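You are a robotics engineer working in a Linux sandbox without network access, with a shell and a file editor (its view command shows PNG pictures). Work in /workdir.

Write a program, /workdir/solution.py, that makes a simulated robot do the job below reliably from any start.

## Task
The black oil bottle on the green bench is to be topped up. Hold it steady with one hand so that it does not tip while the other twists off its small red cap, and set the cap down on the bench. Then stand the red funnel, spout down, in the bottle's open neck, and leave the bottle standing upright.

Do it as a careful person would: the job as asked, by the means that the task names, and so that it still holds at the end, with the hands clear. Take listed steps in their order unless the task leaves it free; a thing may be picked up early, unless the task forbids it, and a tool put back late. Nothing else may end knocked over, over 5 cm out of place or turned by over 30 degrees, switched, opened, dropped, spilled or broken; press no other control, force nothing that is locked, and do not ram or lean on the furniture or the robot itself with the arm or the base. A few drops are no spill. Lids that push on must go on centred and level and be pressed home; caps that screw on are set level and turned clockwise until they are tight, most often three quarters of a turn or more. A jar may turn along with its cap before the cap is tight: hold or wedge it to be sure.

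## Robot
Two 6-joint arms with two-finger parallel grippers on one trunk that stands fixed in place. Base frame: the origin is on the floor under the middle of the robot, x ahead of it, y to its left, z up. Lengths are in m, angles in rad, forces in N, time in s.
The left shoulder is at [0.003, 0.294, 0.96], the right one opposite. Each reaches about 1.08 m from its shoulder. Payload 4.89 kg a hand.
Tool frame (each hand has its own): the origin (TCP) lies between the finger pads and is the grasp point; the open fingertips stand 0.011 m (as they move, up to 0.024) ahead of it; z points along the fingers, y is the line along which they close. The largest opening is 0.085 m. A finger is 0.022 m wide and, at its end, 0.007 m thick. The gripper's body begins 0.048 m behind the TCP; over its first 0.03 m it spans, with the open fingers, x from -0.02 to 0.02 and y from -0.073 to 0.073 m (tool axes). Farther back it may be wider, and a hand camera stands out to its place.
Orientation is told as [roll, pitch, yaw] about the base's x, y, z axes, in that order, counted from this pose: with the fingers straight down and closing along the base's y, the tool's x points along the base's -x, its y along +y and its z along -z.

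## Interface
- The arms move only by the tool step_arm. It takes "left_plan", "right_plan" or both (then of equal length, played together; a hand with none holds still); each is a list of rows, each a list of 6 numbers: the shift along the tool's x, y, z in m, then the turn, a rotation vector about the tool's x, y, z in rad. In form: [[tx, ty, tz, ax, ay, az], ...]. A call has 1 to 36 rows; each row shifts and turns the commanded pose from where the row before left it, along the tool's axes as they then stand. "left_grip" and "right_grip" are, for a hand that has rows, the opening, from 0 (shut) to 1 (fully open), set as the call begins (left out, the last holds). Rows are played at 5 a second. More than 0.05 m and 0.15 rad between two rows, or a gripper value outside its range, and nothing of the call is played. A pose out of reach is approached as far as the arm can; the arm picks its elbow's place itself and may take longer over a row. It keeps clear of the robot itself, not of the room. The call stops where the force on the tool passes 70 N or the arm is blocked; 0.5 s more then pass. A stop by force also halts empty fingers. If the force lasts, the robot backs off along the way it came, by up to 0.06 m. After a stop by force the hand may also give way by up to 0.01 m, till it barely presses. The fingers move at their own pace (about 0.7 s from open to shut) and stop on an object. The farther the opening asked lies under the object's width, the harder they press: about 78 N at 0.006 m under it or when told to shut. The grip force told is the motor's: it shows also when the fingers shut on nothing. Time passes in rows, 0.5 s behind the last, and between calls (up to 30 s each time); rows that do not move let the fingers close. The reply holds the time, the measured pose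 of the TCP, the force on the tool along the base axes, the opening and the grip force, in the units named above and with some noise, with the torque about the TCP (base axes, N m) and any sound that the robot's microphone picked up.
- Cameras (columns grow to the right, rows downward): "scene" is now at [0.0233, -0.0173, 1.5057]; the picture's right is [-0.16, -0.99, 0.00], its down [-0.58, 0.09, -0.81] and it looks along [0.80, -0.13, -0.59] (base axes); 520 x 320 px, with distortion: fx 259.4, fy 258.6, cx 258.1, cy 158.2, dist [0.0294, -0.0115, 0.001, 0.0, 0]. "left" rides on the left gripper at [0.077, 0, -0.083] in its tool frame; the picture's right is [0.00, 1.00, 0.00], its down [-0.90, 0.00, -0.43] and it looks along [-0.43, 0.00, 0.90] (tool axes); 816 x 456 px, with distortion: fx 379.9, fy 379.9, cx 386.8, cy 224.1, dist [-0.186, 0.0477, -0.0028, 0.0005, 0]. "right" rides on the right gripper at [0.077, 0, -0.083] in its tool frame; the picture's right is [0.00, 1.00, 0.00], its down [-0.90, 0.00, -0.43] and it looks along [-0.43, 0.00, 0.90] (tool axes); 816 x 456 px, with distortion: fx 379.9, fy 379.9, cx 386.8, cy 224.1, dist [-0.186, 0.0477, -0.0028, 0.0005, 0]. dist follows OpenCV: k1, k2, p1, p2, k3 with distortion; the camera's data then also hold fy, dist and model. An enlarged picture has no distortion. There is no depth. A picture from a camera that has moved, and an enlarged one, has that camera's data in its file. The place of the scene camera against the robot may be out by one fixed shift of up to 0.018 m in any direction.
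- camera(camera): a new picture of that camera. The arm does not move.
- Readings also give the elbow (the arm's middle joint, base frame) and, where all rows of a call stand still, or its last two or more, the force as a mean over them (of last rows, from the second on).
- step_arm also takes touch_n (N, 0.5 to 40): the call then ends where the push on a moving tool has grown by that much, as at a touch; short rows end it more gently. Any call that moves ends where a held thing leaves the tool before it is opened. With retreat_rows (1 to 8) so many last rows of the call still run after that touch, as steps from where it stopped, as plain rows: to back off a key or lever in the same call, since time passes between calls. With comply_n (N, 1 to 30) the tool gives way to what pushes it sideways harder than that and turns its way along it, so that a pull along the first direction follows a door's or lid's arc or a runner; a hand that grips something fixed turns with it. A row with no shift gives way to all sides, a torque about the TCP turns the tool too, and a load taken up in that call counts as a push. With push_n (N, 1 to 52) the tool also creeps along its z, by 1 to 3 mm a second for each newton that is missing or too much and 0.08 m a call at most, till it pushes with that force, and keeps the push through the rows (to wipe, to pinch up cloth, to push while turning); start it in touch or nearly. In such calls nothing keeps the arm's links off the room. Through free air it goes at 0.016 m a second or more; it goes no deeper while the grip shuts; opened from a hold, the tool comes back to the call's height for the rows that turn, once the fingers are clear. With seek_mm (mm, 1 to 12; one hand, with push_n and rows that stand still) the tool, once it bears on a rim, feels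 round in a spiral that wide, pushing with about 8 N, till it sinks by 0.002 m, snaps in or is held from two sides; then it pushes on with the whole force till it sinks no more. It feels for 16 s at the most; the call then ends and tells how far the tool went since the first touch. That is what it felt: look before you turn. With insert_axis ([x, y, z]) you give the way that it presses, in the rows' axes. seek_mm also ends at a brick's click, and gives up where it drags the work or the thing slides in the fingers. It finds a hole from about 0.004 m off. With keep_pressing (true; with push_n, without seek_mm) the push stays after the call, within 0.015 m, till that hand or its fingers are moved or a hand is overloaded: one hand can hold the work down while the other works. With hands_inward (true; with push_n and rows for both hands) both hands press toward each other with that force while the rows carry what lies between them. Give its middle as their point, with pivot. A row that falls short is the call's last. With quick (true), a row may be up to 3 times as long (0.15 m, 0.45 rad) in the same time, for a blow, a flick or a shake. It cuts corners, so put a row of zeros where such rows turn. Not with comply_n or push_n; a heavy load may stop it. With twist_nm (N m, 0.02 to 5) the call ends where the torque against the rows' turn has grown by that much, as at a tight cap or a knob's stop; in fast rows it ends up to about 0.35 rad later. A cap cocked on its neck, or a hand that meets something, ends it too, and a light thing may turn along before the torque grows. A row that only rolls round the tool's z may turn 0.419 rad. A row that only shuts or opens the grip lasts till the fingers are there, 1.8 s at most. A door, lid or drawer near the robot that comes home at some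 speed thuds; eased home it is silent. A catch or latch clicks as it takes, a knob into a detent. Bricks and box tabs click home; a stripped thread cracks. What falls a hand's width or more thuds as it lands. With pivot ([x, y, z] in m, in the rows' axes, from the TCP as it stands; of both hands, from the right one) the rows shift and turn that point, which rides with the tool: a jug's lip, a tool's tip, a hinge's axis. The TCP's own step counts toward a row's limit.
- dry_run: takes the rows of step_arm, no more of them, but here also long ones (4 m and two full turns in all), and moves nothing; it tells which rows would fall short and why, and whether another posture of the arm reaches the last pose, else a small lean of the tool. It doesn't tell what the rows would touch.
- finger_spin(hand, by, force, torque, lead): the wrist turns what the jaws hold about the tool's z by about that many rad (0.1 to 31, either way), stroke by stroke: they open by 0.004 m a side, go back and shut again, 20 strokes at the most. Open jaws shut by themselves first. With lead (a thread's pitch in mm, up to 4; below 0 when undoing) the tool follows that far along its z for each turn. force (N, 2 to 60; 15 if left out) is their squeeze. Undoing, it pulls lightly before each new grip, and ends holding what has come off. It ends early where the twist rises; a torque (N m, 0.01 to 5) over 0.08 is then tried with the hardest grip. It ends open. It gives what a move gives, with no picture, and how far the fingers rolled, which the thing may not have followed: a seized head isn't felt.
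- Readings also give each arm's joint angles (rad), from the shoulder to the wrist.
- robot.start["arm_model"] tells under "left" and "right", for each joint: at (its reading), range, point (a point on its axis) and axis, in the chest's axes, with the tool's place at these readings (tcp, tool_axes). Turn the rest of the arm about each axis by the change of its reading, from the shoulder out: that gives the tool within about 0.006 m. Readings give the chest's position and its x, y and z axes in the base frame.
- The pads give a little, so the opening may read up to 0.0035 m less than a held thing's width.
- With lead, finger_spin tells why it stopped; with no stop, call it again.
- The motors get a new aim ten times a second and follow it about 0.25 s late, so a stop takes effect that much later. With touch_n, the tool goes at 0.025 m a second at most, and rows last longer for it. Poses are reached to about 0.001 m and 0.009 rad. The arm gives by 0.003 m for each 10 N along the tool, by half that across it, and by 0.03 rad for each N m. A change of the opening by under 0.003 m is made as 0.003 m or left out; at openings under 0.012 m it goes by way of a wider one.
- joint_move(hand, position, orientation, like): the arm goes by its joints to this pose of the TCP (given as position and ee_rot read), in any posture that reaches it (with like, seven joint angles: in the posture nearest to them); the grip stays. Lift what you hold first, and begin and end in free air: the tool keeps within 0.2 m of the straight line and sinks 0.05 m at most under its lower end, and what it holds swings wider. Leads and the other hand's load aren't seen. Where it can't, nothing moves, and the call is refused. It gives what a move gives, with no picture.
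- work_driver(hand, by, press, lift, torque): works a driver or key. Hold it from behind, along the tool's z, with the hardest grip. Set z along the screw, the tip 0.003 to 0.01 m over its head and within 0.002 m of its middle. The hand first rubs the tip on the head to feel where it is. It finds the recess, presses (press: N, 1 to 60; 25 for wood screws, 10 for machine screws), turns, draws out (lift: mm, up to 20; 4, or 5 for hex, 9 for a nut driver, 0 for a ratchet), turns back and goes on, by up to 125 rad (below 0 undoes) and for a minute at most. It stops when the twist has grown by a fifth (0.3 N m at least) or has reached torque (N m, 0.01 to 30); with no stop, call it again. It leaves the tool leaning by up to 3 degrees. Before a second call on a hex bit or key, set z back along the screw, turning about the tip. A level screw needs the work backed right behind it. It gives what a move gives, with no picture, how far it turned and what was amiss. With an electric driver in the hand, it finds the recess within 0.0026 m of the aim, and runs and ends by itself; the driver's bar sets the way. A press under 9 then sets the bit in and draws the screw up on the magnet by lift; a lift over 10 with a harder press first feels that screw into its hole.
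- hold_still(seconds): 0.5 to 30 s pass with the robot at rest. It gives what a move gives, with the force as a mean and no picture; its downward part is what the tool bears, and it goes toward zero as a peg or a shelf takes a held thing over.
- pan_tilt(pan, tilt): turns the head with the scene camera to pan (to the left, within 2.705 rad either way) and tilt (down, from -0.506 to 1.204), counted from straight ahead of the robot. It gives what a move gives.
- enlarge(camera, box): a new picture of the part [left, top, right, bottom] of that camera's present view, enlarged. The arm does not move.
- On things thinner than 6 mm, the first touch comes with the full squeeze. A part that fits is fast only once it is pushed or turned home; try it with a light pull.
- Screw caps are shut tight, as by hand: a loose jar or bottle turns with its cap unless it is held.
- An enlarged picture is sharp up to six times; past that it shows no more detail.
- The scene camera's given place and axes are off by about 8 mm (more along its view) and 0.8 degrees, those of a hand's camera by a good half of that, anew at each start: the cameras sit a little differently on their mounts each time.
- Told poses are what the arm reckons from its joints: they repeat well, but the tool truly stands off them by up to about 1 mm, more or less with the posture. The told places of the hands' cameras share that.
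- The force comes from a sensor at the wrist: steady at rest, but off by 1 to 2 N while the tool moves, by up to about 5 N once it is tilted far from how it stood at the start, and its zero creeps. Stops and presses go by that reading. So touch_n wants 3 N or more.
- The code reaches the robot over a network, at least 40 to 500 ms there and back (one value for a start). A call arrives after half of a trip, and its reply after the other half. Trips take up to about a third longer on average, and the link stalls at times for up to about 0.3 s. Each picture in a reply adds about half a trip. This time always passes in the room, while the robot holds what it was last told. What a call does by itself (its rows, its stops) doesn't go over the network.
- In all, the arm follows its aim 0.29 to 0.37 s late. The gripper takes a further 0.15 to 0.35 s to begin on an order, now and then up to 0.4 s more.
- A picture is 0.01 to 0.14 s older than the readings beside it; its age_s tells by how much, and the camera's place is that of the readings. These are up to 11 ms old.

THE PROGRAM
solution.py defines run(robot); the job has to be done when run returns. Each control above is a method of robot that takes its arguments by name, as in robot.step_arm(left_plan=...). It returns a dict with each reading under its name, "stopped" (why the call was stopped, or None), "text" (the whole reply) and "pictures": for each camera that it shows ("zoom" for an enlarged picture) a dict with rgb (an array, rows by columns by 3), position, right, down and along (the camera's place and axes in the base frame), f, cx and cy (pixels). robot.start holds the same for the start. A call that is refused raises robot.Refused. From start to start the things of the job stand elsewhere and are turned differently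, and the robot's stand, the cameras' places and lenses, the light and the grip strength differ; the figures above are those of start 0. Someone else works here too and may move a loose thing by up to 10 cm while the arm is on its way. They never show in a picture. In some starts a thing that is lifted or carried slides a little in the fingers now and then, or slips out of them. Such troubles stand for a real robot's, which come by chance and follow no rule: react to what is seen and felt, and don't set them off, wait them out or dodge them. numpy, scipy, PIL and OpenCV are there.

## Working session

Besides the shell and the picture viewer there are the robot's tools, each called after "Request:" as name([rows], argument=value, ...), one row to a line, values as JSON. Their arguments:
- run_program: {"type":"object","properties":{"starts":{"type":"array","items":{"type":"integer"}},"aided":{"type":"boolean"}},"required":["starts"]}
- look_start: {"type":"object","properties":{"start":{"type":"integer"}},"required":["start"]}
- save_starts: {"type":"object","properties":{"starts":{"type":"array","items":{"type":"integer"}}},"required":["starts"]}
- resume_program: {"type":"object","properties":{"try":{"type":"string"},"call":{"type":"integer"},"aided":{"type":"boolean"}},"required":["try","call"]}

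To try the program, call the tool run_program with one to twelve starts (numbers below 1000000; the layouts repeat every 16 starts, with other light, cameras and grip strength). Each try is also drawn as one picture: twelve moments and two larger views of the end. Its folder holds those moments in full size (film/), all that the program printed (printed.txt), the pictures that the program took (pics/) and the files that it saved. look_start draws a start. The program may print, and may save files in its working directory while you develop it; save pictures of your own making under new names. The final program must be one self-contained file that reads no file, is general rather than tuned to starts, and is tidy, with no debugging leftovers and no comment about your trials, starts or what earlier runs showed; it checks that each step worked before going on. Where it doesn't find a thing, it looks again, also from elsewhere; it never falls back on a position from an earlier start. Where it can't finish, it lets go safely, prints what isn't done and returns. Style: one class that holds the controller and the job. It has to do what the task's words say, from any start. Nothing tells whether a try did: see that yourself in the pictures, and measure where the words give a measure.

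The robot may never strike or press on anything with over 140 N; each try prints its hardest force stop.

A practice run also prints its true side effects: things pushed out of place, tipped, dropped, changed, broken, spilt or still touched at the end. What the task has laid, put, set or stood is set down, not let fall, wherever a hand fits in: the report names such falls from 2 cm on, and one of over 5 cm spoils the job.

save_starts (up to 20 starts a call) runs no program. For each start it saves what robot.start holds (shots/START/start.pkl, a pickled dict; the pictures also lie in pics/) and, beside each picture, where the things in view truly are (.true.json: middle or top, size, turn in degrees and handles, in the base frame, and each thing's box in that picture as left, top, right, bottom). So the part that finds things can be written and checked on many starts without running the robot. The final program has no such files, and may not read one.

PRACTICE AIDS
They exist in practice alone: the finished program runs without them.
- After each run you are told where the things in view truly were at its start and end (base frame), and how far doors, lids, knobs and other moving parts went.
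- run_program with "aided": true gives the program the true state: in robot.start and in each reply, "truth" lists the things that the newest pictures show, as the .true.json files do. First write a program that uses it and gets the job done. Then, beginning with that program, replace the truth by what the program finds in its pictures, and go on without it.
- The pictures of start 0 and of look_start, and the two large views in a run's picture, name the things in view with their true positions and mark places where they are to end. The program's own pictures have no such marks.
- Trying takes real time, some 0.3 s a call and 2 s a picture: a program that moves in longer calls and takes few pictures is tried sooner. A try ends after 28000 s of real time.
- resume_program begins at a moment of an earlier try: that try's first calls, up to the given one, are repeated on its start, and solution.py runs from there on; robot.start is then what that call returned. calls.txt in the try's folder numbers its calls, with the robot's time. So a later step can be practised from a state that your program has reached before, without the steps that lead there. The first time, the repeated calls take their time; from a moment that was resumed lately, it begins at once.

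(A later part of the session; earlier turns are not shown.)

```bash
cd /workdir && sed -n 780,1120p dev/main.py; cat dev/x6.py; cat dev/wrap.py
```

```text
    def room_around(self, bottle):
        return min(self.room_at(bottle.p + along * bottle.R[:, 0]) for along in (-0.03, 0.03))

    # ---- Moving ----

    def call(self, control, **arguments):
        self.state = getattr(self.robot, control)(**arguments)
        return self.state

    def pose(self, hand):
        turn = Rotation.from_euler("xyz", self.state[hand + "_ee_rot"]).as_matrix()
        return frame(self.state[hand + "_position"], turn @ FINGERS_DOWN)

    def gap(self, hand):
        return self.state[hand + "_finger_gap"]

    def posture(self, hand):
        return 1 if self.state[hand + "_joint angles"][5] > 0 else -1

    def hand_boxes(self, hand):
        return np.concatenate([HAND_BOXES, finger_boxes(self.gap(hand))])

    def set_gap(self, hand, gap):
        self.call("step_arm", **{hand + "_plan": [[0.0] * 6],
                                 hand + "_grip": float(np.clip(gap / OPEN, 0, 1))})

    def rows(self, hand, poses):
        steps = [compose(inverse(a), b) for a, b in zip([self.pose(hand)] + poses, poses)]
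        return {hand + "_plan": [np.r_[step.p, rotation_vector(step.R)].tolist() for step in steps]}

    def follow(self, hand, poses, **options):
        """Run through closely spaced poses; False if the hand stopped short of the last."""
        for first in range(0, len(poses), 35):
            part = poses[first:first + 35]
            part = between(self.pose(hand), part[0], 0.0495, 0.145) + part[1:]
            stopped = self.call("step_arm", **self.rows(hand, part), **options)["stopped"]
            miss = compose(inverse(part[-1]), self.pose(hand))
            if (stopped or np.linalg.norm(miss.p) > 0.012
                    or np.linalg.norm(rotation_vector(miss.R)) > 0.08):
                return False
        return True

    def clear_of_robot(self, hand, poses):
        spaced = poses[::-(len(poses) // 36 + 1)][::-1]
        return "fall short" not in self.robot.dry_run(**self.rows(hand, spaced))["text"]

    def move(self, hand, goal, step=0.04, **options):
        return self.follow(hand, between(self.pose(hand), goal, step, 0.1), **options)

    def travel(self, hand, goal, step=0.045):
        """Go to a pose by the first of several ways that keeps clear of everything known."""
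        start, load = self.pose(hand), self.load[hand]
        boxes = self.hand_boxes(hand)
        if load:
            points = surface(placed(load.shape, load.pose))
            boxes = np.concatenate([boxes, [[points.min(0), points.max(0)]]])
        obstacles = np.vstack([self.obstacles()] + [box_points(box, self.pose(OTHER[hand]), 4)
                                                    for box in self.hand_boxes(OTHER[hand])])
        needed = min(0.03, *(0.7 * self.clearance(hand, end, obstacles, boxes)
                             for end in (start, goal)))
        for via in self.detours(start, goal):
            stops = [start, *via, goal]
            path = [pose for a, b in zip(stops, stops[1:]) for pose in self.leg(hand, a, b, step)]
            if (self.passable(hand, [start] + path)
                    and all(self.clearance(hand, pose, obstacles, boxes) >= needed for pose in path)
                    and self.clear_of_robot(hand, path)):
                return self.follow(hand, path)
        raise RuntimeError(f"the {hand} hand has no clear way")

    @staticmethod
    def detours(start, goal):
        """Lists of stops on the way: none, above the goal or the start, nearer to the robot."""
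        yield []
        for nearer, rise in itertools.product((0.0, 0.1, 0.2), (0.0, 0.08, 0.16, 0.26)):
            height = max(start.p[2], goal.p[2]) + rise
            first, last = (frame([end.p[0] - nearer, end.p[1], height], end.R)
                           for end in (start, goal))
            yield from ([last], [first], [first, last])

    def roll(self, hand, pose):
        return solve_arm(hand, pose, self.posture(hand)).joints[6]

    def rolled(self, hand, pose, roll):
        """The pose turned about the fingers so that the last joint stands at roll."""
        sense = 1 if hand == "left" else -1
        return frame(pose.p, pose.R @ yaw(sense * (self.roll(hand, pose) - roll)))

    def leg(self, hand, start, end, step):
        """A straight way on which the last joint turns evenly, and so keeps within its range."""
        swing = Rotation.align_vectors([end.R[:, 2]], [start.R[:, 2]])[0].as_matrix()
        count = max(distance(start.p, end.p) / step, np.linalg.norm(rotation_vector(swing)) / 0.1,
                    abs(self.roll(hand, end) - self.roll(hand, start)) / 0.11, 1)
        coarse = [frame(start.p + part * (end.p - start.p),
                        rotation(part * rotation_vector(swing)) @ start.R)
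                  for part in np.linspace(0, 1, int(np.ceil(count)) + 1)]
        rolls = np.linspace(self.roll(hand, start), self.roll(hand, end), len(coarse))
        coarse = [self.rolled(hand, pose, roll) for pose, roll in zip(coarse, rolls)]
        return [pose for a, b in zip(coarse, coarse[1:]) for pose in between(a, b, 0.049, 0.135)]

    def set_posture(self, hand, posture):
        """Flip the wrist, in front of the robot, while the fingers point toward its middle."""
        if self.posture(hand) == posture:
            return
        side = 1 if hand == "left" else -1
        wrist = np.array([0.4, 0.42 * side, 1.36])
        inward = side * (np.arcsin(WRIST_OFFSET / (wrist[0] - ARM_BASE[0])) - np.pi / 2)
        sides = {}
        for sign in (1, -1):
            R = aim(inward, 0.5 * sign, side * np.pi / 2)
            sides[sign] = frame(wrist + TOOL_LENGTH * R[:, 2], R)
        self.travel(hand, sides[-posture])
        goal = sides[posture]
        with warnings.catch_warnings():
            warnings.simplefilter("ignore")
            angles = Rotation.from_matrix(goal.R @ FINGERS_DOWN).as_euler("xyz")
        self.call("joint_move", hand=hand, position=goal.p.tolist(), orientation=angles.tolist(),
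                  like=np.array(solve_arm(hand, goal, posture).joints).tolist())
        if self.posture(hand) != posture:
            raise RuntimeError(f"the {hand} wrist did not flip")
        self.travel(hand, self.lookout(hand))

    # ---- Seeing ----

    def picture(self, hand):
        return self.robot.camera(camera=hand)["pictures"][hand]

    @staticmethod
    def undistorted(picture):
        """The picture as a pinhole camera would see it, with room for its corners."""
        size, margin = np.array(picture["rgb"].shape[1::-1]), np.array([90, 40])
        centre = np.array([picture["cx"], picture["cy"]])
        lens = np.diag([picture["f"], picture.get("fy", picture["f"]), 1.0])
        pinhole = np.diag([picture["f"], picture["f"], 1.0])
        lens[:2, 2], pinhole[:2, 2] = centre, centre + margin
        source = cv2.initUndistortRectifyMap(lens, np.array(picture.get("dist", [0.0] * 5), float),
                                             None, pinhole, (size + 2 * margin).tolist(),
                                             cv2.CV_32FC2)[0]
        return SimpleNamespace(
            rgb=sample(cv2.GaussianBlur(picture["rgb"].astype(np.float32), (0, 0), 0.7), source),
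            seen=((source >= 0) & (source <= size - 1)).all(axis=2).astype(np.uint8),
            origin=np.array(picture["position"]), focal=picture["f"], centre=centre + margin,
            axes=np.array([picture["right"], picture["down"], picture["along"]]))

    def calibrate(self, hand, pictures):
        """Find how far a hand camera sits off its told place, from the edges of the open pads."""
        views = [self.undistorted(picture) for picture in pictures]
        view, pose = views[-1], self.pose(hand)
        shade = np.mean([np.log(each.rgb.mean(axis=2) + 25) for each in views], axis=0)
        pad = PAD_EDGES + [[0, self.gap(hand) / 2, 0]] * np.array([[1], [1], [0]])
        start, end, side = (np.concatenate([pad, pad * [1, -1, 1]]) @ pose.R.T).swapaxes(0, 1)
        edges = np.linspace(start, end, 14, axis=1) + pose.p
        pixels = project(view, edges)
        across = (pixels[:, -1:] - pixels[:, :1])[..., ::-1] * [-1, 1]
        across *= np.sign(np.sum(across * (project(view, edges + side[:, None]) - pixels), axis=2,
                                 keepdims=True)[:, :1]) / np.linalg.norm(across, axis=2)[..., None]

        def sharpness(offset, image, width):
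            at = project(view, edges - pose.R @ offset)
            rise = sample(image, at + width * across) - sample(image, at - width * across)
            return np.tanh(rise / 0.35).mean()

        blurred = cv2.GaussianBlur(shade, (0, 0), 2.4)
        grid = itertools.product(np.arange(-9, 10) * 0.0015, np.arange(-12, 13) * 0.001,
                                 np.arange(-11, 12) * 0.0015)
        rough = max(grid, key=lambda offset: sharpness(offset, blurred, 2.5))
        offset = climb(lambda offset: sharpness(offset, shade, 1.3), rough, [0.0007] * 3)
        if sharpness(offset, shade, 1.3) > 0.35:
            self.mount[hand] = offset

    def look(self, *hands):
        return [self.view(hand) for hand in hands]

    def view(self, hand):
        """A new picture, sorted into colours, with the robot's own hands blanked out."""
        view = self.undistorted(self.picture(hand))
        view.origin += self.pose(hand).R @ self.mount[hand]
        r, g, b = cv2.split(view.rgb)
        bench = (g > r + 25) & (g > b + 8) & (view.seen > 0)
        level = np.median(g[bench]) if bench.mean() > 0.02 else 145.0
        green = ramp(g - r, 0.08 * level, 0.2 * level) * ramp(g - b, -0.03 * level, 0.04 * level)
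        red = ramp((r - g) / (r + g + 20), 0.03, 0.2) * ramp(r - g, 0.08 * level, 0.16 * level)
        black = ramp(view.rgb.max(axis=2), 0.62 * level, 0.35 * level) * (1 - green) * (1 - red)
        red *= ramp((g - b) / np.maximum(r - b, 1), 0.35, 0.26)
        glare = (g > 1.1 * level) & (g > r) & (g > b)
        view.colours = {"red": red, "black": black, "bench": np.maximum(green, glare)}
        view.evidence = {"red": ((1.3 * red - 0.3 - 0.7 * green) * view.seen).astype(np.float32),
                         "black": ((black - green - 0.3 * red) * view.seen).astype(np.float32)}
        for box in finger_boxes(self.gap(hand)):
            blank(view, box_points(box, self.pose(hand)))
        for box in self.hand_boxes(OTHER[hand]):
            blank(view, box_points(box, self.pose(OTHER[hand])))
        return view

    def search(self, find):
        """Look over the bench, if need be from several places; None if find has no result."""
        for offset in ((0, 0, 0), (0.05, 0.17, -0.05), (0.07, -0.07, -0.06), (-0.05, 0.1, 0.05)):
            for hand in reversed(HANDS):
                if distance(self.lookout(hand, offset).p, self.pose(hand).p) > 0.02:
                    self.travel(hand, self.lookout(hand, offset))
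            found = find(self.look(*HANDS))
            if found:
                return found
        return None

    def survey(self):
        """Find the bottle, the funnel and the bare bench."""
        def find(views):
            funnel = self.find_bottle(views) and self.find_funnel(views)
            if funnel:
                self.funnel = funnel
                self.map_bench(views)
            return funnel

        if not self.search(find):
            raise RuntimeError("the upright bottle or the funnel is not to be seen")

    def find_bottle(self, views):
        probes = [("black", 0.02), ("black", 0.13), ("black", 0.16), ("black", 0.18),
                  (self.bottle_shape[-1][0], 0.205)]
        return self.fit_bottle(views, [[(x, y, heading) for heading in np.arange(4) * np.pi / 4]
                                       for x, y in likely_places(views, probes, 6)])

    def track_bottle(self, views):
        heading = np.arctan2(self.bottle.R[1, 0], self.bottle.R[0, 0])
        return self.fit_bottle(views, [[(*self.bottle.p[:2], heading)]])

    def fit_bottle(self, views, guesses):
        """Update the bottle's pose from the best of the guesses; None if none of them fits."""
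        bottle = clearest([fit(views, self.bottle_shape, standing, starts, [0.008, 0.008, 0.2])
                           for starts in guesses], 0.42)
        if bottle:
            self.bottle = bottle
            if self.measured_foot is not None and distance(bottle.p, self.measured_foot) < 0.012:
                bottle.p = 0.7 * self.measured_foot + 0.3 * bottle.p
        return bottle

    def centre_on_cap(self):
        """Measure the bottle's place from a close look at its cap; False if there is none."""
        starts = [self.bottle.p[:2] + along * self.bottle.R[:2, 0] for along in (-0.02, 0.0, 0.02)]
        cap = fit(self.look("left"), CAP, lambda x, y: raised(standing(x, y), CAP_SEAT), starts,
                  [0.005, 0.005])
        if cap.contrast < 0.25:
            return False
        self.bottle.p = self.measured_foot = cap.p - CAP_SEAT * UP
        return True

    def find_cap(self, views):
        """A lone red spot of the cap's size on a part of the bench that was bare before."""
        others = placed(FUNNEL, self.funnel) + placed(OPEN_BOTTLE, self.bottle)
        for view, (_, piece) in itertools.product(views, others):
            blank(view, piece)
        fits = [fit(views, CAP, standing, [place], [0.008, 0.008])
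                for place in likely_places(views, [("red", 0.015)], 25) if self.room_at(place) > 0]
        return clearest([cap for cap in fits if cap.cover - cap.contrast < 0.12], 0.5)

    def track_cap(self):
        """Update the place of the cap on the bench; None if it is no longer about there."""
        cap = clearest([fit(self.look("left"), CAP, standing, [self.cap.p[:2]], [0.006] * 2)], 0.4)
        self.cap = cap or self.cap
        return cap

    def find_funnel(self, views):
        """The funnel's pose: sitting in the neck, standing on its rim or lying on its side."""
        for view, (_, piece) in itertools.product(views, placed(BODY, self.bottle)):
            blank(view, piece)
        if self.bottle_shape is OPEN_BOTTLE:
            funnel = fit(views, FUNNEL, lambda *play: seated(self.bottle, *play), [np.zeros(3)],
                         [0.005, 0.08, 0.08])
            if (funnel.cover > 0.8 and funnel.R[2, 2] < -0.92
                    and abs(funnel.p[2] - seated(self.bottle).p[2]) < 0.02):
                return funnel
        probes = [("red", height) for height in (0.02, 0.04, 0.06)]
        fits = [fit(views, FUNNEL, standing, [place], [0.015, 0.015])
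                for place in likely_places(views, probes, 10)]
        for near in sorted(fits, key=lambda pose: pose.contrast)[-2:]:
            starts = [(*near.p[:2], heading) for heading in np.arange(6) * np.pi / 3]
            fits.append(fit(views, FUNNEL, lying, starts, [0.015, 0.015, 0.3]))
        return clearest(fits, 0.68)

    def track_funnel(self):
        """Update the pose of the funnel on the bench; None if it is no longer about there."""
        near = self.funnel

        def pose_of(x, y, turn=0.0):
            return frame(near.p + [x, y, 0.0], yaw(turn) @ near.R)

        steps = [0.006, 0.006] if near.R[2, 2] > 0.5 else [0.006, 0.006, 0.1]
        funnel = clearest([fit(self.look("right"), FUNNEL, pose_of, [np.zeros(len(steps))], steps)],
                          0.55)
        self.funnel = funnel or near
        return funnel

    def track_insertion(self, backdrop):
        """Update the bottle's pose and how the funnel sits between the pads."""
        if not self.laden("right"):
            return False
        view, tool, load = self.view("left"), self.pose("right"), self.load["right"]
        view.seen[backdrop] = view.evidence["red"][backdrop] = 0

        def pose_of(x, z, turn):
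            return compose(tool, compose(frame([x, 0.0, z], rotation([0.0, turn, 0.0])), load.pose))

        funnel = fit([view], FUNNEL, pose_of, [(0, 0, 0), (0, -0.02, 0)], [0.006, 0.006, 0.12])
        load.pose = compose(inverse(tool), funnel)
        before = self.bottle
        if not self.track_bottle([view]) or distance(self.bottle.p, before.p) > 0.012:
            return funnel.contrast > 0.6 and self.find_bottle([view]) is not None
        return funnel.contrast > 0.6

    def map_bench(self, views):
        """For each point of the bench, the distance to its edge or to the nearest other thing."""
        for view in views:
            blank(view, np.vstack([section(0.0, FUNNEL_RADIUS), section(FUNNEL_HEIGHT, 0.01)])
                  @ self.funnel.R.T + self.funnel.p)
        x, y = np.meshgrid(BENCH_X, BENCH_Y, indexing="ij")
        points = np.dstack([x, y, np.full_like(x, BENCH)])
        seen = np.array([sample(view.seen, project(view, points)) > 0 for view in views])
        green = np.array([sample(view.colours["bench"].astype(np.float32),
                                 project(view, points)) > 0.5 for view in views])
        under = [np.hypot(x - thing.p[0], y - thing.p[1]) < radius
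                 for thing, radius in ((self.bottle, 0.08), (self.funnel, 0.11))]
        bare = (seen & green).any(axis=0) | (np.any(under, axis=0) & ~seen.any(axis=0))
        bare = cv2.medianBlur(bare.astype(np.uint8), 5)
        bare[[0, -1]] = bare[:, [0, -1]] = 0
        self.room = cv2.distanceTransform(bare, cv2.DIST_L2, 5) * (BENCH_X[1] - BENCH_X[0])


def run(robot):
    OilBottleJob(robot).run()


def run(robot):
    np.set_printoptions(precision=3, suppress=True)
    J = OilBottleJob(robot); J.mount = {k: np.array(v) for k, v in {'left': [-0.00039, 0.00094, 0.00239], 'right': [0.00174, 0.00396, -0.00335]}.items()}; J.bottle_shape = OPEN_BOTTLE
    print(J.gap('right'), J.pose('right').p)
    global clearest
    inner = clearest
    def clearest(fits, least):
        print(least, [(f.p.round(2), round(f.contrast, 2), round(f.cover, 2)) for f in sorted(fits, key=lambda f: -f.contrast)[:3]]); return inner(fits, least)
    J.survey(); print(J.funnel.p, J.funnel.R[:, 2]); clearest = inner
    J.travel('left', J.lookout('left', (0.0, 0.17, 0.0)))
    obstacles = J.obstacles(without=FUNNEL)
    grips = [frame([0.055, 0.0, 0.005], rotation([0.0, -0.63, 0.0]) @ yaw(side * np.pi / 2)) for side in (1, -1)]
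    print([(J.can_grip('right', compose(J.funnel, g), obstacles), J.roll('right', compose(J.funnel, g))) for g in grips])
    g = next(g for g in grips if J.can_grip('right', compose(J.funnel, g), obstacles))
    grip = SimpleNamespace(hand='right', pose=g, width=0.004)
    def track():
        f = J.track_funnel(); print('track', f and (f.p, f.R[:, 2], round(f.contrast, 2))); return f
    print(J.close_in(grip, track, J.funnel))
    for gap in (0.016, 0.0):
        J.set_gap('right', gap); print(J.gap('right'), J.state['right_grasp_force'], J.state['right_ft_force'])
    J.picture('left'); J.picture('right')
    here = J.pose('right'); print(J.move('right', raised(here, 0.04), step=0.01), J.gap('right'))
    J.picture('left')
    end = frame([here.p[0] + 0.03, -0.25, here.p[2]], yaw(-1.6) @ here.R)
    print(J.reaches('right', end), J.move('right', raised(end, 0.04), step=0.03), J.gap('right'))
    print(J.move('right', raised(end, -0.02), step=0.004, touch_n=4), J.pose('right').p, end.p)
    J.set_gap('right', 0.012); J.funnel = None; J.withdraw('right'); J.survey(); print(J.funnel.p, J.funnel.R[:, 2])


# ---------------- practice wrapper (not part of the final program) ----------------
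import pickle, time, traceback
np.set_printoptions(precision=3, suppress=True, linewidth=170)
def run(robot):
    J = OilBottleJob(robot); T = {}; log = open('log.txt', 'w'); depth = [0]; n = [0]; kept = []
    def say(*a): print(f"{n[0]:3d} {J.state['t']:6.1f}", ' ' * depth[0], *a, file=log, flush=True)
    def note(rep):
        for t in rep.get('truth') or []: T[t['name']] = t
    note(robot.start); call = J.call
    def logged_call(control, **k):
        rep = call(control, **k); n[0] += 1; note(rep)
        h = k.get('hand') or ('left' if 'left_plan' in k else 'right')
        if 'out of reach' in rep['text']: say('!', rep['text'][rep['text'].index('out of reach'):][:160].replace(chr(10), ' '))
        if rep['stopped'] or h + '_grip' in k or control != 'step_arm' or 'touch_n' in k:
            say('.', control, h, f"grip {k[h + '_grip'] * 85:.0f}" if h + '_grip' in k else '', np.array(rep[h + '_position']), 'gap', rep[h + '_finger_gap'], rep[h + '_grasp_force'], 'F', rep[h + '_ft_force'], (rep['stopped'] or '').split(';')[0][:90], tr())
        return rep
    J.call = logged_call
    def picture(h):
        rep = robot.camera(camera=h); n[0] += 1; note(rep)
        kept.append(dict(call=n[0], hand=h, state={a: b for a, b in J.state.items() if a not in ('text', 'pictures', 'truth')}, picture=rep['pictures'][h], truth=dict(T)))
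        return rep['pictures'][h]
    J.picture = picture
    cor = J.clear_of_robot
    def clear_of_robot(h, p):
        r = cor(h, p); n[0] += 1
        if not r: say('dry run refuses', h)
        return r
    J.clear_of_robot = clear_of_robot
    def tr():
        return ' '.join(f"{k[:3]}{T[k]['centre']}t{T[k]['tilt']}".replace(' ', '') for k in ('way oil bottle', 'lid', 'funnel') if k in T)
    def err(name, pose):
        if pose is None: return 'None'
        out = f"{pose.p} c={getattr(pose, 'contrast', 0):.2f}/{getattr(pose, 'cover', 0):.2f}"
        if name in T:
            t = T[name]
            if name == 'way oil bottle':
                out += f" err {np.round((pose.p[:2] - t['centre'][:2]) * 1e3, 1)} yaw {(np.degrees(np.arctan2(pose.R[1, 0], pose.R[0, 0])) - t['yaw'] + 90) % 180 - 90:.1f}"
            else:
                e = pose.R.T @ (np.array(t['centre']) - pose.p) - [0, 0, .0625]
                out += f" err radial {np.hypot(*e[:2]) * 1e3 - 10:.1f} axial {e[2] * 1e3:.1f} tilt {np.degrees(np.arccos(np.clip(pose.R[2, 2], -1, 1))):.0f}/{t['tilt']}"
        return out
    def short(x):
        if isinstance(x, SimpleNamespace) and hasattr(x, 'p'): return f"{x.p} hd {np.degrees(np.arctan2(x.R[1, 2], x.R[0, 2])):.0f} dip {np.degrees(np.arcsin(np.clip(-x.R[2, 2], -1, 1))):.0f}"
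        if isinstance(x, SimpleNamespace) and hasattr(x, 'hand'): return f"{x.hand} {short(x.pose)}"
        if isinstance(x, tuple): return '(' + ', '.join(map(short, x)) + ')'
        if isinstance(x, float): return f"{x:.3f}"
        return str(x)[:60] if not isinstance(x, (list, np.ndarray)) and not callable(x) else '..'
    def trace(name, show=None, enter=False):
        f = getattr(J, name, None)
        if f is None: return
        def g(*a, **k):
            if enter: say(name, *map(short, a))
            depth[0] += 1; t = time.process_time()
            try: r = f(*a, **k)
            except Exception as e:
                say(name, 'RAISED', repr(e), *map(short, a)); raise
            finally: depth[0] -= 1
            s = show(r, a) if show else short(r) if r is not None else ''
            if s: say(name, '->', s)
            return r
        setattr(J, name, g)
    for m in 'prepare hold_bottle twist_cap_off set_cap_down seat_funnel survey carry_bottle turn_over watch_neck insert_funnel put_down let_go close_in set_posture'.split(): trace(m, enter=True)
    for m in 'plan_bottle plan_funnel_grip plan_put_down plan_cap_grip spout_is_in_neck grasp'.split(): trace(m)
    trace('travel', lambda r, a: f"{r} {a[0]} {short(a[1])} q {np.array(J.state[a[0] + '_joint angles']).round(2)}")
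    trace('follow', lambda r, a: '' if r else f"SHORT {a[0]} by {(J.pose(a[0]).p - a[1][-1].p) * 1e3} rot {np.linalg.norm(rotation_vector(J.pose(a[0]).R.T @ a[1][-1].R)):.2f}")
    trace('calibrate', lambda r, a: f"{a[0]} {J.mount[a[0]] * 1e3}")
    for m in ('find_bottle', 'track_bottle'): trace(m, lambda r, a: err('way oil bottle', r))
    for m in ('find_funnel', 'track_funnel'): trace(m, lambda r, a: err('funnel', r))
    for m in ('find_cap', 'track_cap'): trace(m, lambda r, a: f"{r and r.p} {r and round(r.contrast, 2)} {tr()}")
    trace('centre_on_cap', lambda r, a: f"{J.bottle.p} {tr()}")
    trace('track_insertion', lambda r, a: f"{r} " + (f"tip {(J.load['right'].pose.p + .125 * J.load['right'].pose.R[:, 2]) * 1e3} " + err('funnel', compose(J.pose('right'), J.load['right'].pose)) if J.load['right'] else ''))
    try: J.run()
    except Exception: say(traceback.format_exc()); raise
    finally:
        say('END', tr()); pickle.dump(dict(kept=kept, mount=J.mount), open('views.pkl', 'wb'))
```

```bash
cd /workdir && cat dev/fake.py; cat dev/summ.py; cat runs/041*/printed.txt; ls runs/041*/ ; cat runs/041*/calls.txt | tail -32
```

```text
# kinematic fuzzing of the planners: perfect perception, scripted moves and drops
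import sys,time,collections,io,contextlib,traceback; sys.path.insert(0,'dev')
from main import *
np.set_printoptions(precision=3,suppress=True,linewidth=170)
class World:
    class Refused(Exception): pass
    def __init__(s,seed,events):
        s.r=r=np.random.default_rng(seed); s.E=r.choice([.65,.7,.75]); s.events=events
        s.bottle=standing(s.E+r.uniform(.06,.2),r.uniform(0,.37),r.uniform(-3.14,3.14))
        while True:
            s.funnel=standing(s.E+r.uniform(.08,.215),r.uniform(-.3,-.04))
            if distance(s.funnel.p,s.bottle.p)>.19: break
        s.cap=None; s.P={'left':frame([.364,.136,1.264],FINGERS_DOWN),'right':frame([.369,-.123,1.322],FINGERS_DOWN)}
        s.post={'left':1,'right':1}; s.g={'left':OPEN,'right':OPEN}; s.held={'left':None,'right':None}; s.t=0; s.near=1; s.log=[]
        s.mover=r.choice(['bottle','funnel','open']) if 'move' in events else None; s.drop='drop' in events; s.capdrop='cap' in events
        s.start=s.reply(); s.start['pictures']={'left':None,'right':None}
    def reply(s,stopped=None):
        d={'stopped':stopped,'text':'','t':s.t}
        for h in HANDS:
            with warnings.catch_warnings():
                warnings.simplefilter('ignore'); d[h+'_ee_rot']=Rotation.from_matrix(s.P[h].R@FINGERS_DOWN).as_euler('xyz')
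            d[h+'_position']=s.P[h].p.copy(); d[h+'_finger_gap']=s.g[h]; d[h+'_grasp_force']=60 if s.held[h] else 0; d[h+'_joint angles']=solve_arm(h,s.P[h],s.post[h]).joints
        return d
    def free(s,p,others):
        return s.E+.06<p[0]<s.E+.22 and all(o is None or distance(p[:2],o.p[:2])>d for o,d in others)
    def shove(s,name):
        th=getattr(s,name); other=s.funnel if name=='bottle' else s.bottle
        for _ in range(50):
            a=s.r.uniform(0,6.28); p=th.p+s.r.uniform(.04,.1)*np.array([np.cos(a),np.sin(a),0])
            if s.free(p,[(other,.16),(s.cap,.09)]): setattr(s,name,frame(p,th.R)); s.log.append(f'{name} moved to {p[:2]}'); return
    def step_arm(s,**k):
        h='left' if 'left_plan' in k else 'right'; rows=np.array(k[h+'_plan']); assert 1<=len(rows)<=36,len(rows)
        assert np.linalg.norm(rows[:,:3],axis=1).max()<=.05 and np.linalg.norm(rows[:,3:],axis=1).max()<=.15,(np.linalg.norm(rows[:,:3],axis=1).max(),np.linalg.norm(rows[:,3:],axis=1).max())
        s.t+=len(rows)*.2+1
        if h+'_grip' in k: s.grip(h,k[h+'_grip']*OPEN)
        for row in rows:
            P=compose(s.P[h],frame(row[:3],rotation(row[3:]))); a=solve_arm(h,P,s.post[h]); q=a.joints
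            if a.stretch>.816 or not -1.152<q[4]<4.765 or abs(q[6])>3.054 or abs(q[5])>2.65 or abs(q[6]-solve_arm(h,s.P[h],s.post[h]).joints[6])>2:
                s.log.append(f'short {h} {P.p} {np.array(q)} {a.stretch:.3f}'); return s.reply()
            if s.held[h]:
                name,rel=s.held[h]; new=compose(P,rel)
                if name!='oncap':
                    low=min(p[:,2].min() for _,p in placed({'bottle':BODY,'cap':CAP,'funnel':FUNNEL}[name],new))
                    if 'touch_n' in k and low<BENCH+(.0009 if name=='bottle' else 0) and row[:3]@s.P[h].R[2]<0: return s.reply('touch')
                    setattr(s,name,new)
                if name=='funnel' and s.drop and P.p[2]>.97 and s.r.random()<.04 or name=='cap' and s.capdrop and s.r.random()<.1:
                    s.held[h]=None; s.g[h]=0; s.drop=s.capdrop=False
                    for _ in range(500):
                        p=P.p+[*s.r.normal(0,.07,2),0]
                        if s.free(p,[(s.bottle,.16 if name=='funnel' else .07),(s.cap if name=='funnel' else s.funnel,.1)]): break
                    setattr(s,name,lying(p[0],p[1],s.r.uniform(0,6.28)) if name=='funnel' else standing(*p[:2])); s.log.append(f'{name} dropped at {p[:2]} {getattr(s,name).R[:,2]}'); return s.reply('left the tool')
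            s.P[h]=P
            if s.mover in('bottle','funnel') and distance(P.p,getattr(s,s.mover).p+.1*UP)<.2: s.shove(s.mover); s.mover=None
            if s.mover=='open' and s.held['right'] and s.held['right'][0]=='funnel' and distance(P.p,s.bottle.p+.22*UP)<.2: s.shove('bottle'); s.mover=None
        return s.reply()
    def grip(s,h,g):
        P=s.P[h]; opts=[('funnel',.018,distance(P.p,drawn_back(s.funnel,-SPOUT_GRIP).p)<.02),('bottle',.055,distance(P.p,s.bottle.p+.11*UP)<.05),
            ('bottle',.039,s.cap is None and distance(P.p,s.bottle.p+.217*UP)<.012 and P.R[2,2]>-.9),('cap',.039,s.cap is not None and distance(P.p,s.cap.p+.022*UP)<.02)]
        if s.held[h] and g>s.g[h]:
            name=s.held[h][0]; s.held[h]=None
            if name=='funnel' and s.funnel.R[2,2]<-.9:
                off=distance(drawn_back(s.funnel,-.125).p[:2],s.bottle.p[:2]); assert off<.009,off; s.funnel=seated(s.bottle)
        elif not s.held[h]:
            for name,w,near in opts:
                if near and g<w<=s.g[h] and w==.055:
                    d=wrap(2*(np.arctan2(P.R[0,1],-P.R[1,1])-np.arctan2(s.bottle.R[1,0],s.bottle.R[0,0])))/2
                    if abs(d)>.1: s.log.append(f'skew {d:.2f}'); s.skewed=True
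                    c=P.p*[1,1,0]+[0,0,BENCH]; s.bottle=frame(c+yaw(d)@(s.bottle.p-c),yaw(d)@s.bottle.R)
                if near and g<w<=s.g[h]: s.held[h]=(name,compose(inverse(P),getattr(s,name))); s.g[h]=w; return
        if not s.held[h]: s.g[h]=g
    def finger_spin(s,hand,**k):
        s.P[hand]=raised(s.P[hand],.008); s.cap=raised(standing(*s.bottle.p[:2]),CAP_SEAT+.008); s.held[hand]=('cap',compose(inverse(s.P[hand]),s.cap)); s.g[hand]=.039; s.t+=25
        P=s.P[hand]; q=solve_arm(hand,P,1).joints[6]; s.P[hand]=frame(P.p,P.R@yaw(q-s.r.uniform(-2.9,2.9))); s.held[hand]=('cap',compose(inverse(s.P[hand]),s.cap))
        return s.reply('off')
    def joint_move(s,hand,position,orientation,like):
        s.P[hand]=frame(position,Rotation.from_euler('xyz',orientation).as_matrix()@FINGERS_DOWN); s.post[hand]=1 if like[5]>0 else -1; return s.reply()
    def dry_run(s,**k): return {'text':''}
def cp(p): return frame(p.p.copy(),p.R.copy())
class Job(OilBottleJob):
    def picture(s,h): return None
    def calibrate(s,*a): pass
    def view(s,h): return SimpleNamespace(colours={'red':np.zeros((9,9))})
    def fit_bottle(s,*a): s.bottle=cp(s.robot.bottle); return s.bottle
    def find_bottle(s,v): return s.fit_bottle()
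    def find_funnel(s,v): return cp(s.robot.funnel)
    def find_cap(s,v): return cp(s.robot.cap)
    def track_cap(s): s.cap=cp(s.robot.cap); return s.cap
    def track_funnel(s): s.funnel=cp(s.robot.funnel); return s.funnel
    def centre_on_cap(s): s.measured_foot=s.bottle.p; return s.robot.cap is None
    def track_insertion(s,b):
        if not s.laden('right'): return False
        s.load['right'].pose=s.robot.held['right'][1]; s.fit_bottle(); return True
    def map_bench(s,v):
        x,y=np.meshgrid(BENCH_X,BENCH_Y,indexing='ij'); E=s.robot.E; bare=(x>E)&(x<E+.26)&(y>-.55)&(y<.72)
        if s.robot.cap is not None: bare&=np.hypot(x-s.robot.cap.p[0],y-s.robot.cap.p[1])>.025
        s.room=cv2.distanceTransform(bare.astype(np.uint8),cv2.DIST_L2,5)*.005
def one(seed,events):
    w=World(seed,events); d=f'E {w.E} b {w.bottle.p[:2]} {np.degrees(np.arctan2(w.bottle.R[1,0],w.bottle.R[0,0])):.0f} f {w.funnel.p[:2]}'
    out=io.StringIO(); J=Job(w)
    with contextlib.redirect_stdout(out):
        try: J.run()
        except Exception: print('CRASH',traceback.format_exc()[-600:])
    return out.getvalue().strip(),d,w,J
if __name__=='__main__':
    a,b=int(sys.argv[1]),int(sys.argv[2]); ev=sys.argv[3:]; C=collections.Counter(); T=[]
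    for seed in range(a,b):
        o,d,w,J=one(seed,ev); C[o[:110]]+=1; C['skewed']+=hasattr(w,'skewed'); T.append(w.t)
        if not o.startswith('Done') or any('short' in l for l in w.log): print(seed,d,'|',o[-150:],'|',w.log[-3:],'b',w.bottle.p[:2],flush=True)
    print(C,np.percentile(T,[50,90,100]))
import sys,re,glob
for d in sorted(glob.glob(f'runs/{sys.argv[1]}_*'),key=lambda d:int(d.split('start')[1])):
    L=open(d+'/log.txt').read().splitlines(); T='\n'.join(L)
    def cs(name): 
        v=[float(x) for x in re.findall(name+r' -> \[.*?c=([\d.]+)',T)]; return f"{min(v):.2f}" if v else '-'
    ev=[]
    for l in L:
        n=l.split()[0]
        if 'close_in -> False' in l: ev.append(f'moved@{n}')
        if 'left the tool' in l: ev.append(f'DROP@{n}')
        if 'insert_funnel -> False' in l: ev.append(f'noinsert@{n}')
        if 'spout_is_in_neck -> False' in l: ev.append(f'miss@{n}')
        if 'RAISED' in l: ev.append(f'RAISED@{n}')
        if 'out of reach' in l: ev.append(f'reach@{n}')
        if 'refuses' in l: ev.append(f'dry@{n}')
        if re.search(r'(find|track)_\w+ -> (None|False)',l): ev.append(l.split()[2]+f'None@{n}')
        if 'carry_bottle -> False' in l: ev.append(f'carryF@{n}')
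        if 'grasp -> False' in l: ev.append(f'graspF@{n}')
        if 'finger_spin' in l and 'come off' not in l: ev.append(f'spin@{n}')
        if re.search(r'travel -> False',l): ev.append(f'travelF@{n}')
    cap=re.findall(r'track_cap -> (\[.*?\]) ([\d.]+)',T); drop=re.findall(r'SHORT left by \[.*?([\d.]+) *\] rot',T)
    fin=re.findall(r'find_funnel -> \[.*?\] c=[\d.]+/([\d.]+)',T)
    print(d.split('_')[1],'b',cs('find_bottle'),cs('track_bottle'),'f',cs('track_funnel'),'seat',fin[-1] if fin else '-','cap',cap[-1][1] if cap else '-',drop[-1:],'carry',T.count('carry_bottle ->'),' '.join(ev))
0.0852 [ 0.551 -0.239  1.352]
0.42 [(array([0.82, 0.21, 0.85]), np.float64(0.7), np.float64(0.7)), (array([1.18, 0.98, 0.85]), np.float64(0.25), np.float64(0.89)), (array([1.18, 0.98, 0.85]), np.float64(0.24), np.float64(0.89))]
0.68 [(array([1.07, 0.59, 0.9 ]), np.float64(0.54), np.float64(0.74)), (array([1.07, 0.59, 0.9 ]), np.float64(0.53), np.float64(0.74)), (array([1.11, 0.63, 0.85]), np.float64(0.49), np.float64(0.77))]
0.42 [(array([0.82, 0.2 , 0.85]), np.float64(0.73), np.float64(0.74)), (array([1.25, 0.88, 0.85]), np.float64(0.32), np.float64(0.89)), (array([1.25, 0.88, 0.85]), np.float64(0.31), np.float64(0.89))]
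0.68 [(array([1.12, 0.63, 0.85]), np.float64(0.47), np.float64(0.79)), (array([1.12, 0.63, 0.85]), np.float64(0.47), np.float64(0.79)), (array([1.12, 0.63, 0.85]), np.float64(0.47), np.float64(0.79))]
0.42 [(array([0.82, 0.21, 0.85]), np.float64(0.69), np.float64(0.69)), (array([1.17, 0.9 , 0.85]), np.float64(0.32), np.float64(0.86)), (array([1.17, 0.9 , 0.85]), np.float64(0.32), np.float64(0.86))]
0.68 [(array([0.81, 0.  , 0.9 ]), np.float64(0.92), np.float64(0.97)), (array([0.81, 0.  , 0.9 ]), np.float64(0.92), np.float64(0.97)), (array([ 0.84, -0.  ,  0.85]), np.float64(0.5), np.float64(0.81))]
[0.809 0.002 0.903] [ 0.899 -0.216 -0.38 ]
[(True, np.float64(-0.9821535157545691)), (True, np.float64(2.159439137835224))]
track (array([0.809, 0.003, 0.903]), array([ 0.9  , -0.215, -0.38 ]), np.float64(0.9))
track (array([0.809, 0.003, 0.903]), array([ 0.902, -0.204, -0.38 ]), np.float64(0.85))
track (array([0.809, 0.003, 0.903]), array([ 0.902, -0.203, -0.38 ]), np.float64(0.8))
True
0.0156 0.1 [-0.7, -0.1, 0.3]
0.0065 57.7 [-0.6, -0.4, 3.1]
True 0.0048
False True 0.0043
False [ 0.863 -0.244  0.991] [ 0.865 -0.25   0.955]
[ 0.934 -0.425  0.903] [-0.822  0.424 -0.38 ]
calls.txt
film
film.png
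pics
printed.txt
solution.py
148 248.2 s dry_run
149 250.2 s step_arm
150 250.5 s dry_run
151 252.5 s step_arm
152 252.6 s camera
153 253.0 s camera
154 255.0 s dry_run
155 257.0 s step_arm
156 257.2 s dry_run
157 260.2 s step_arm
158 260.4 s camera
159 261.9 s step_arm
160 262.1 s camera
161 263.7 s step_arm
162 263.9 s camera
163 265.1 s step_arm
164 266.9 s step_arm
165 268.3 s step_arm
166 268.5 s camera
167 268.7 s camera
168 270.6 s step_arm
169 270.8 s camera
170 275.1 s step_arm
171 276.5 s step_arm
172 277.9 s step_arm
173 279.7 s step_arm
174 279.9 s dry_run
175 283.1 s step_arm
176 283.4 s dry_run
177 285.0 s step_arm
178 285.1 s camera
179 285.5 s camera
```

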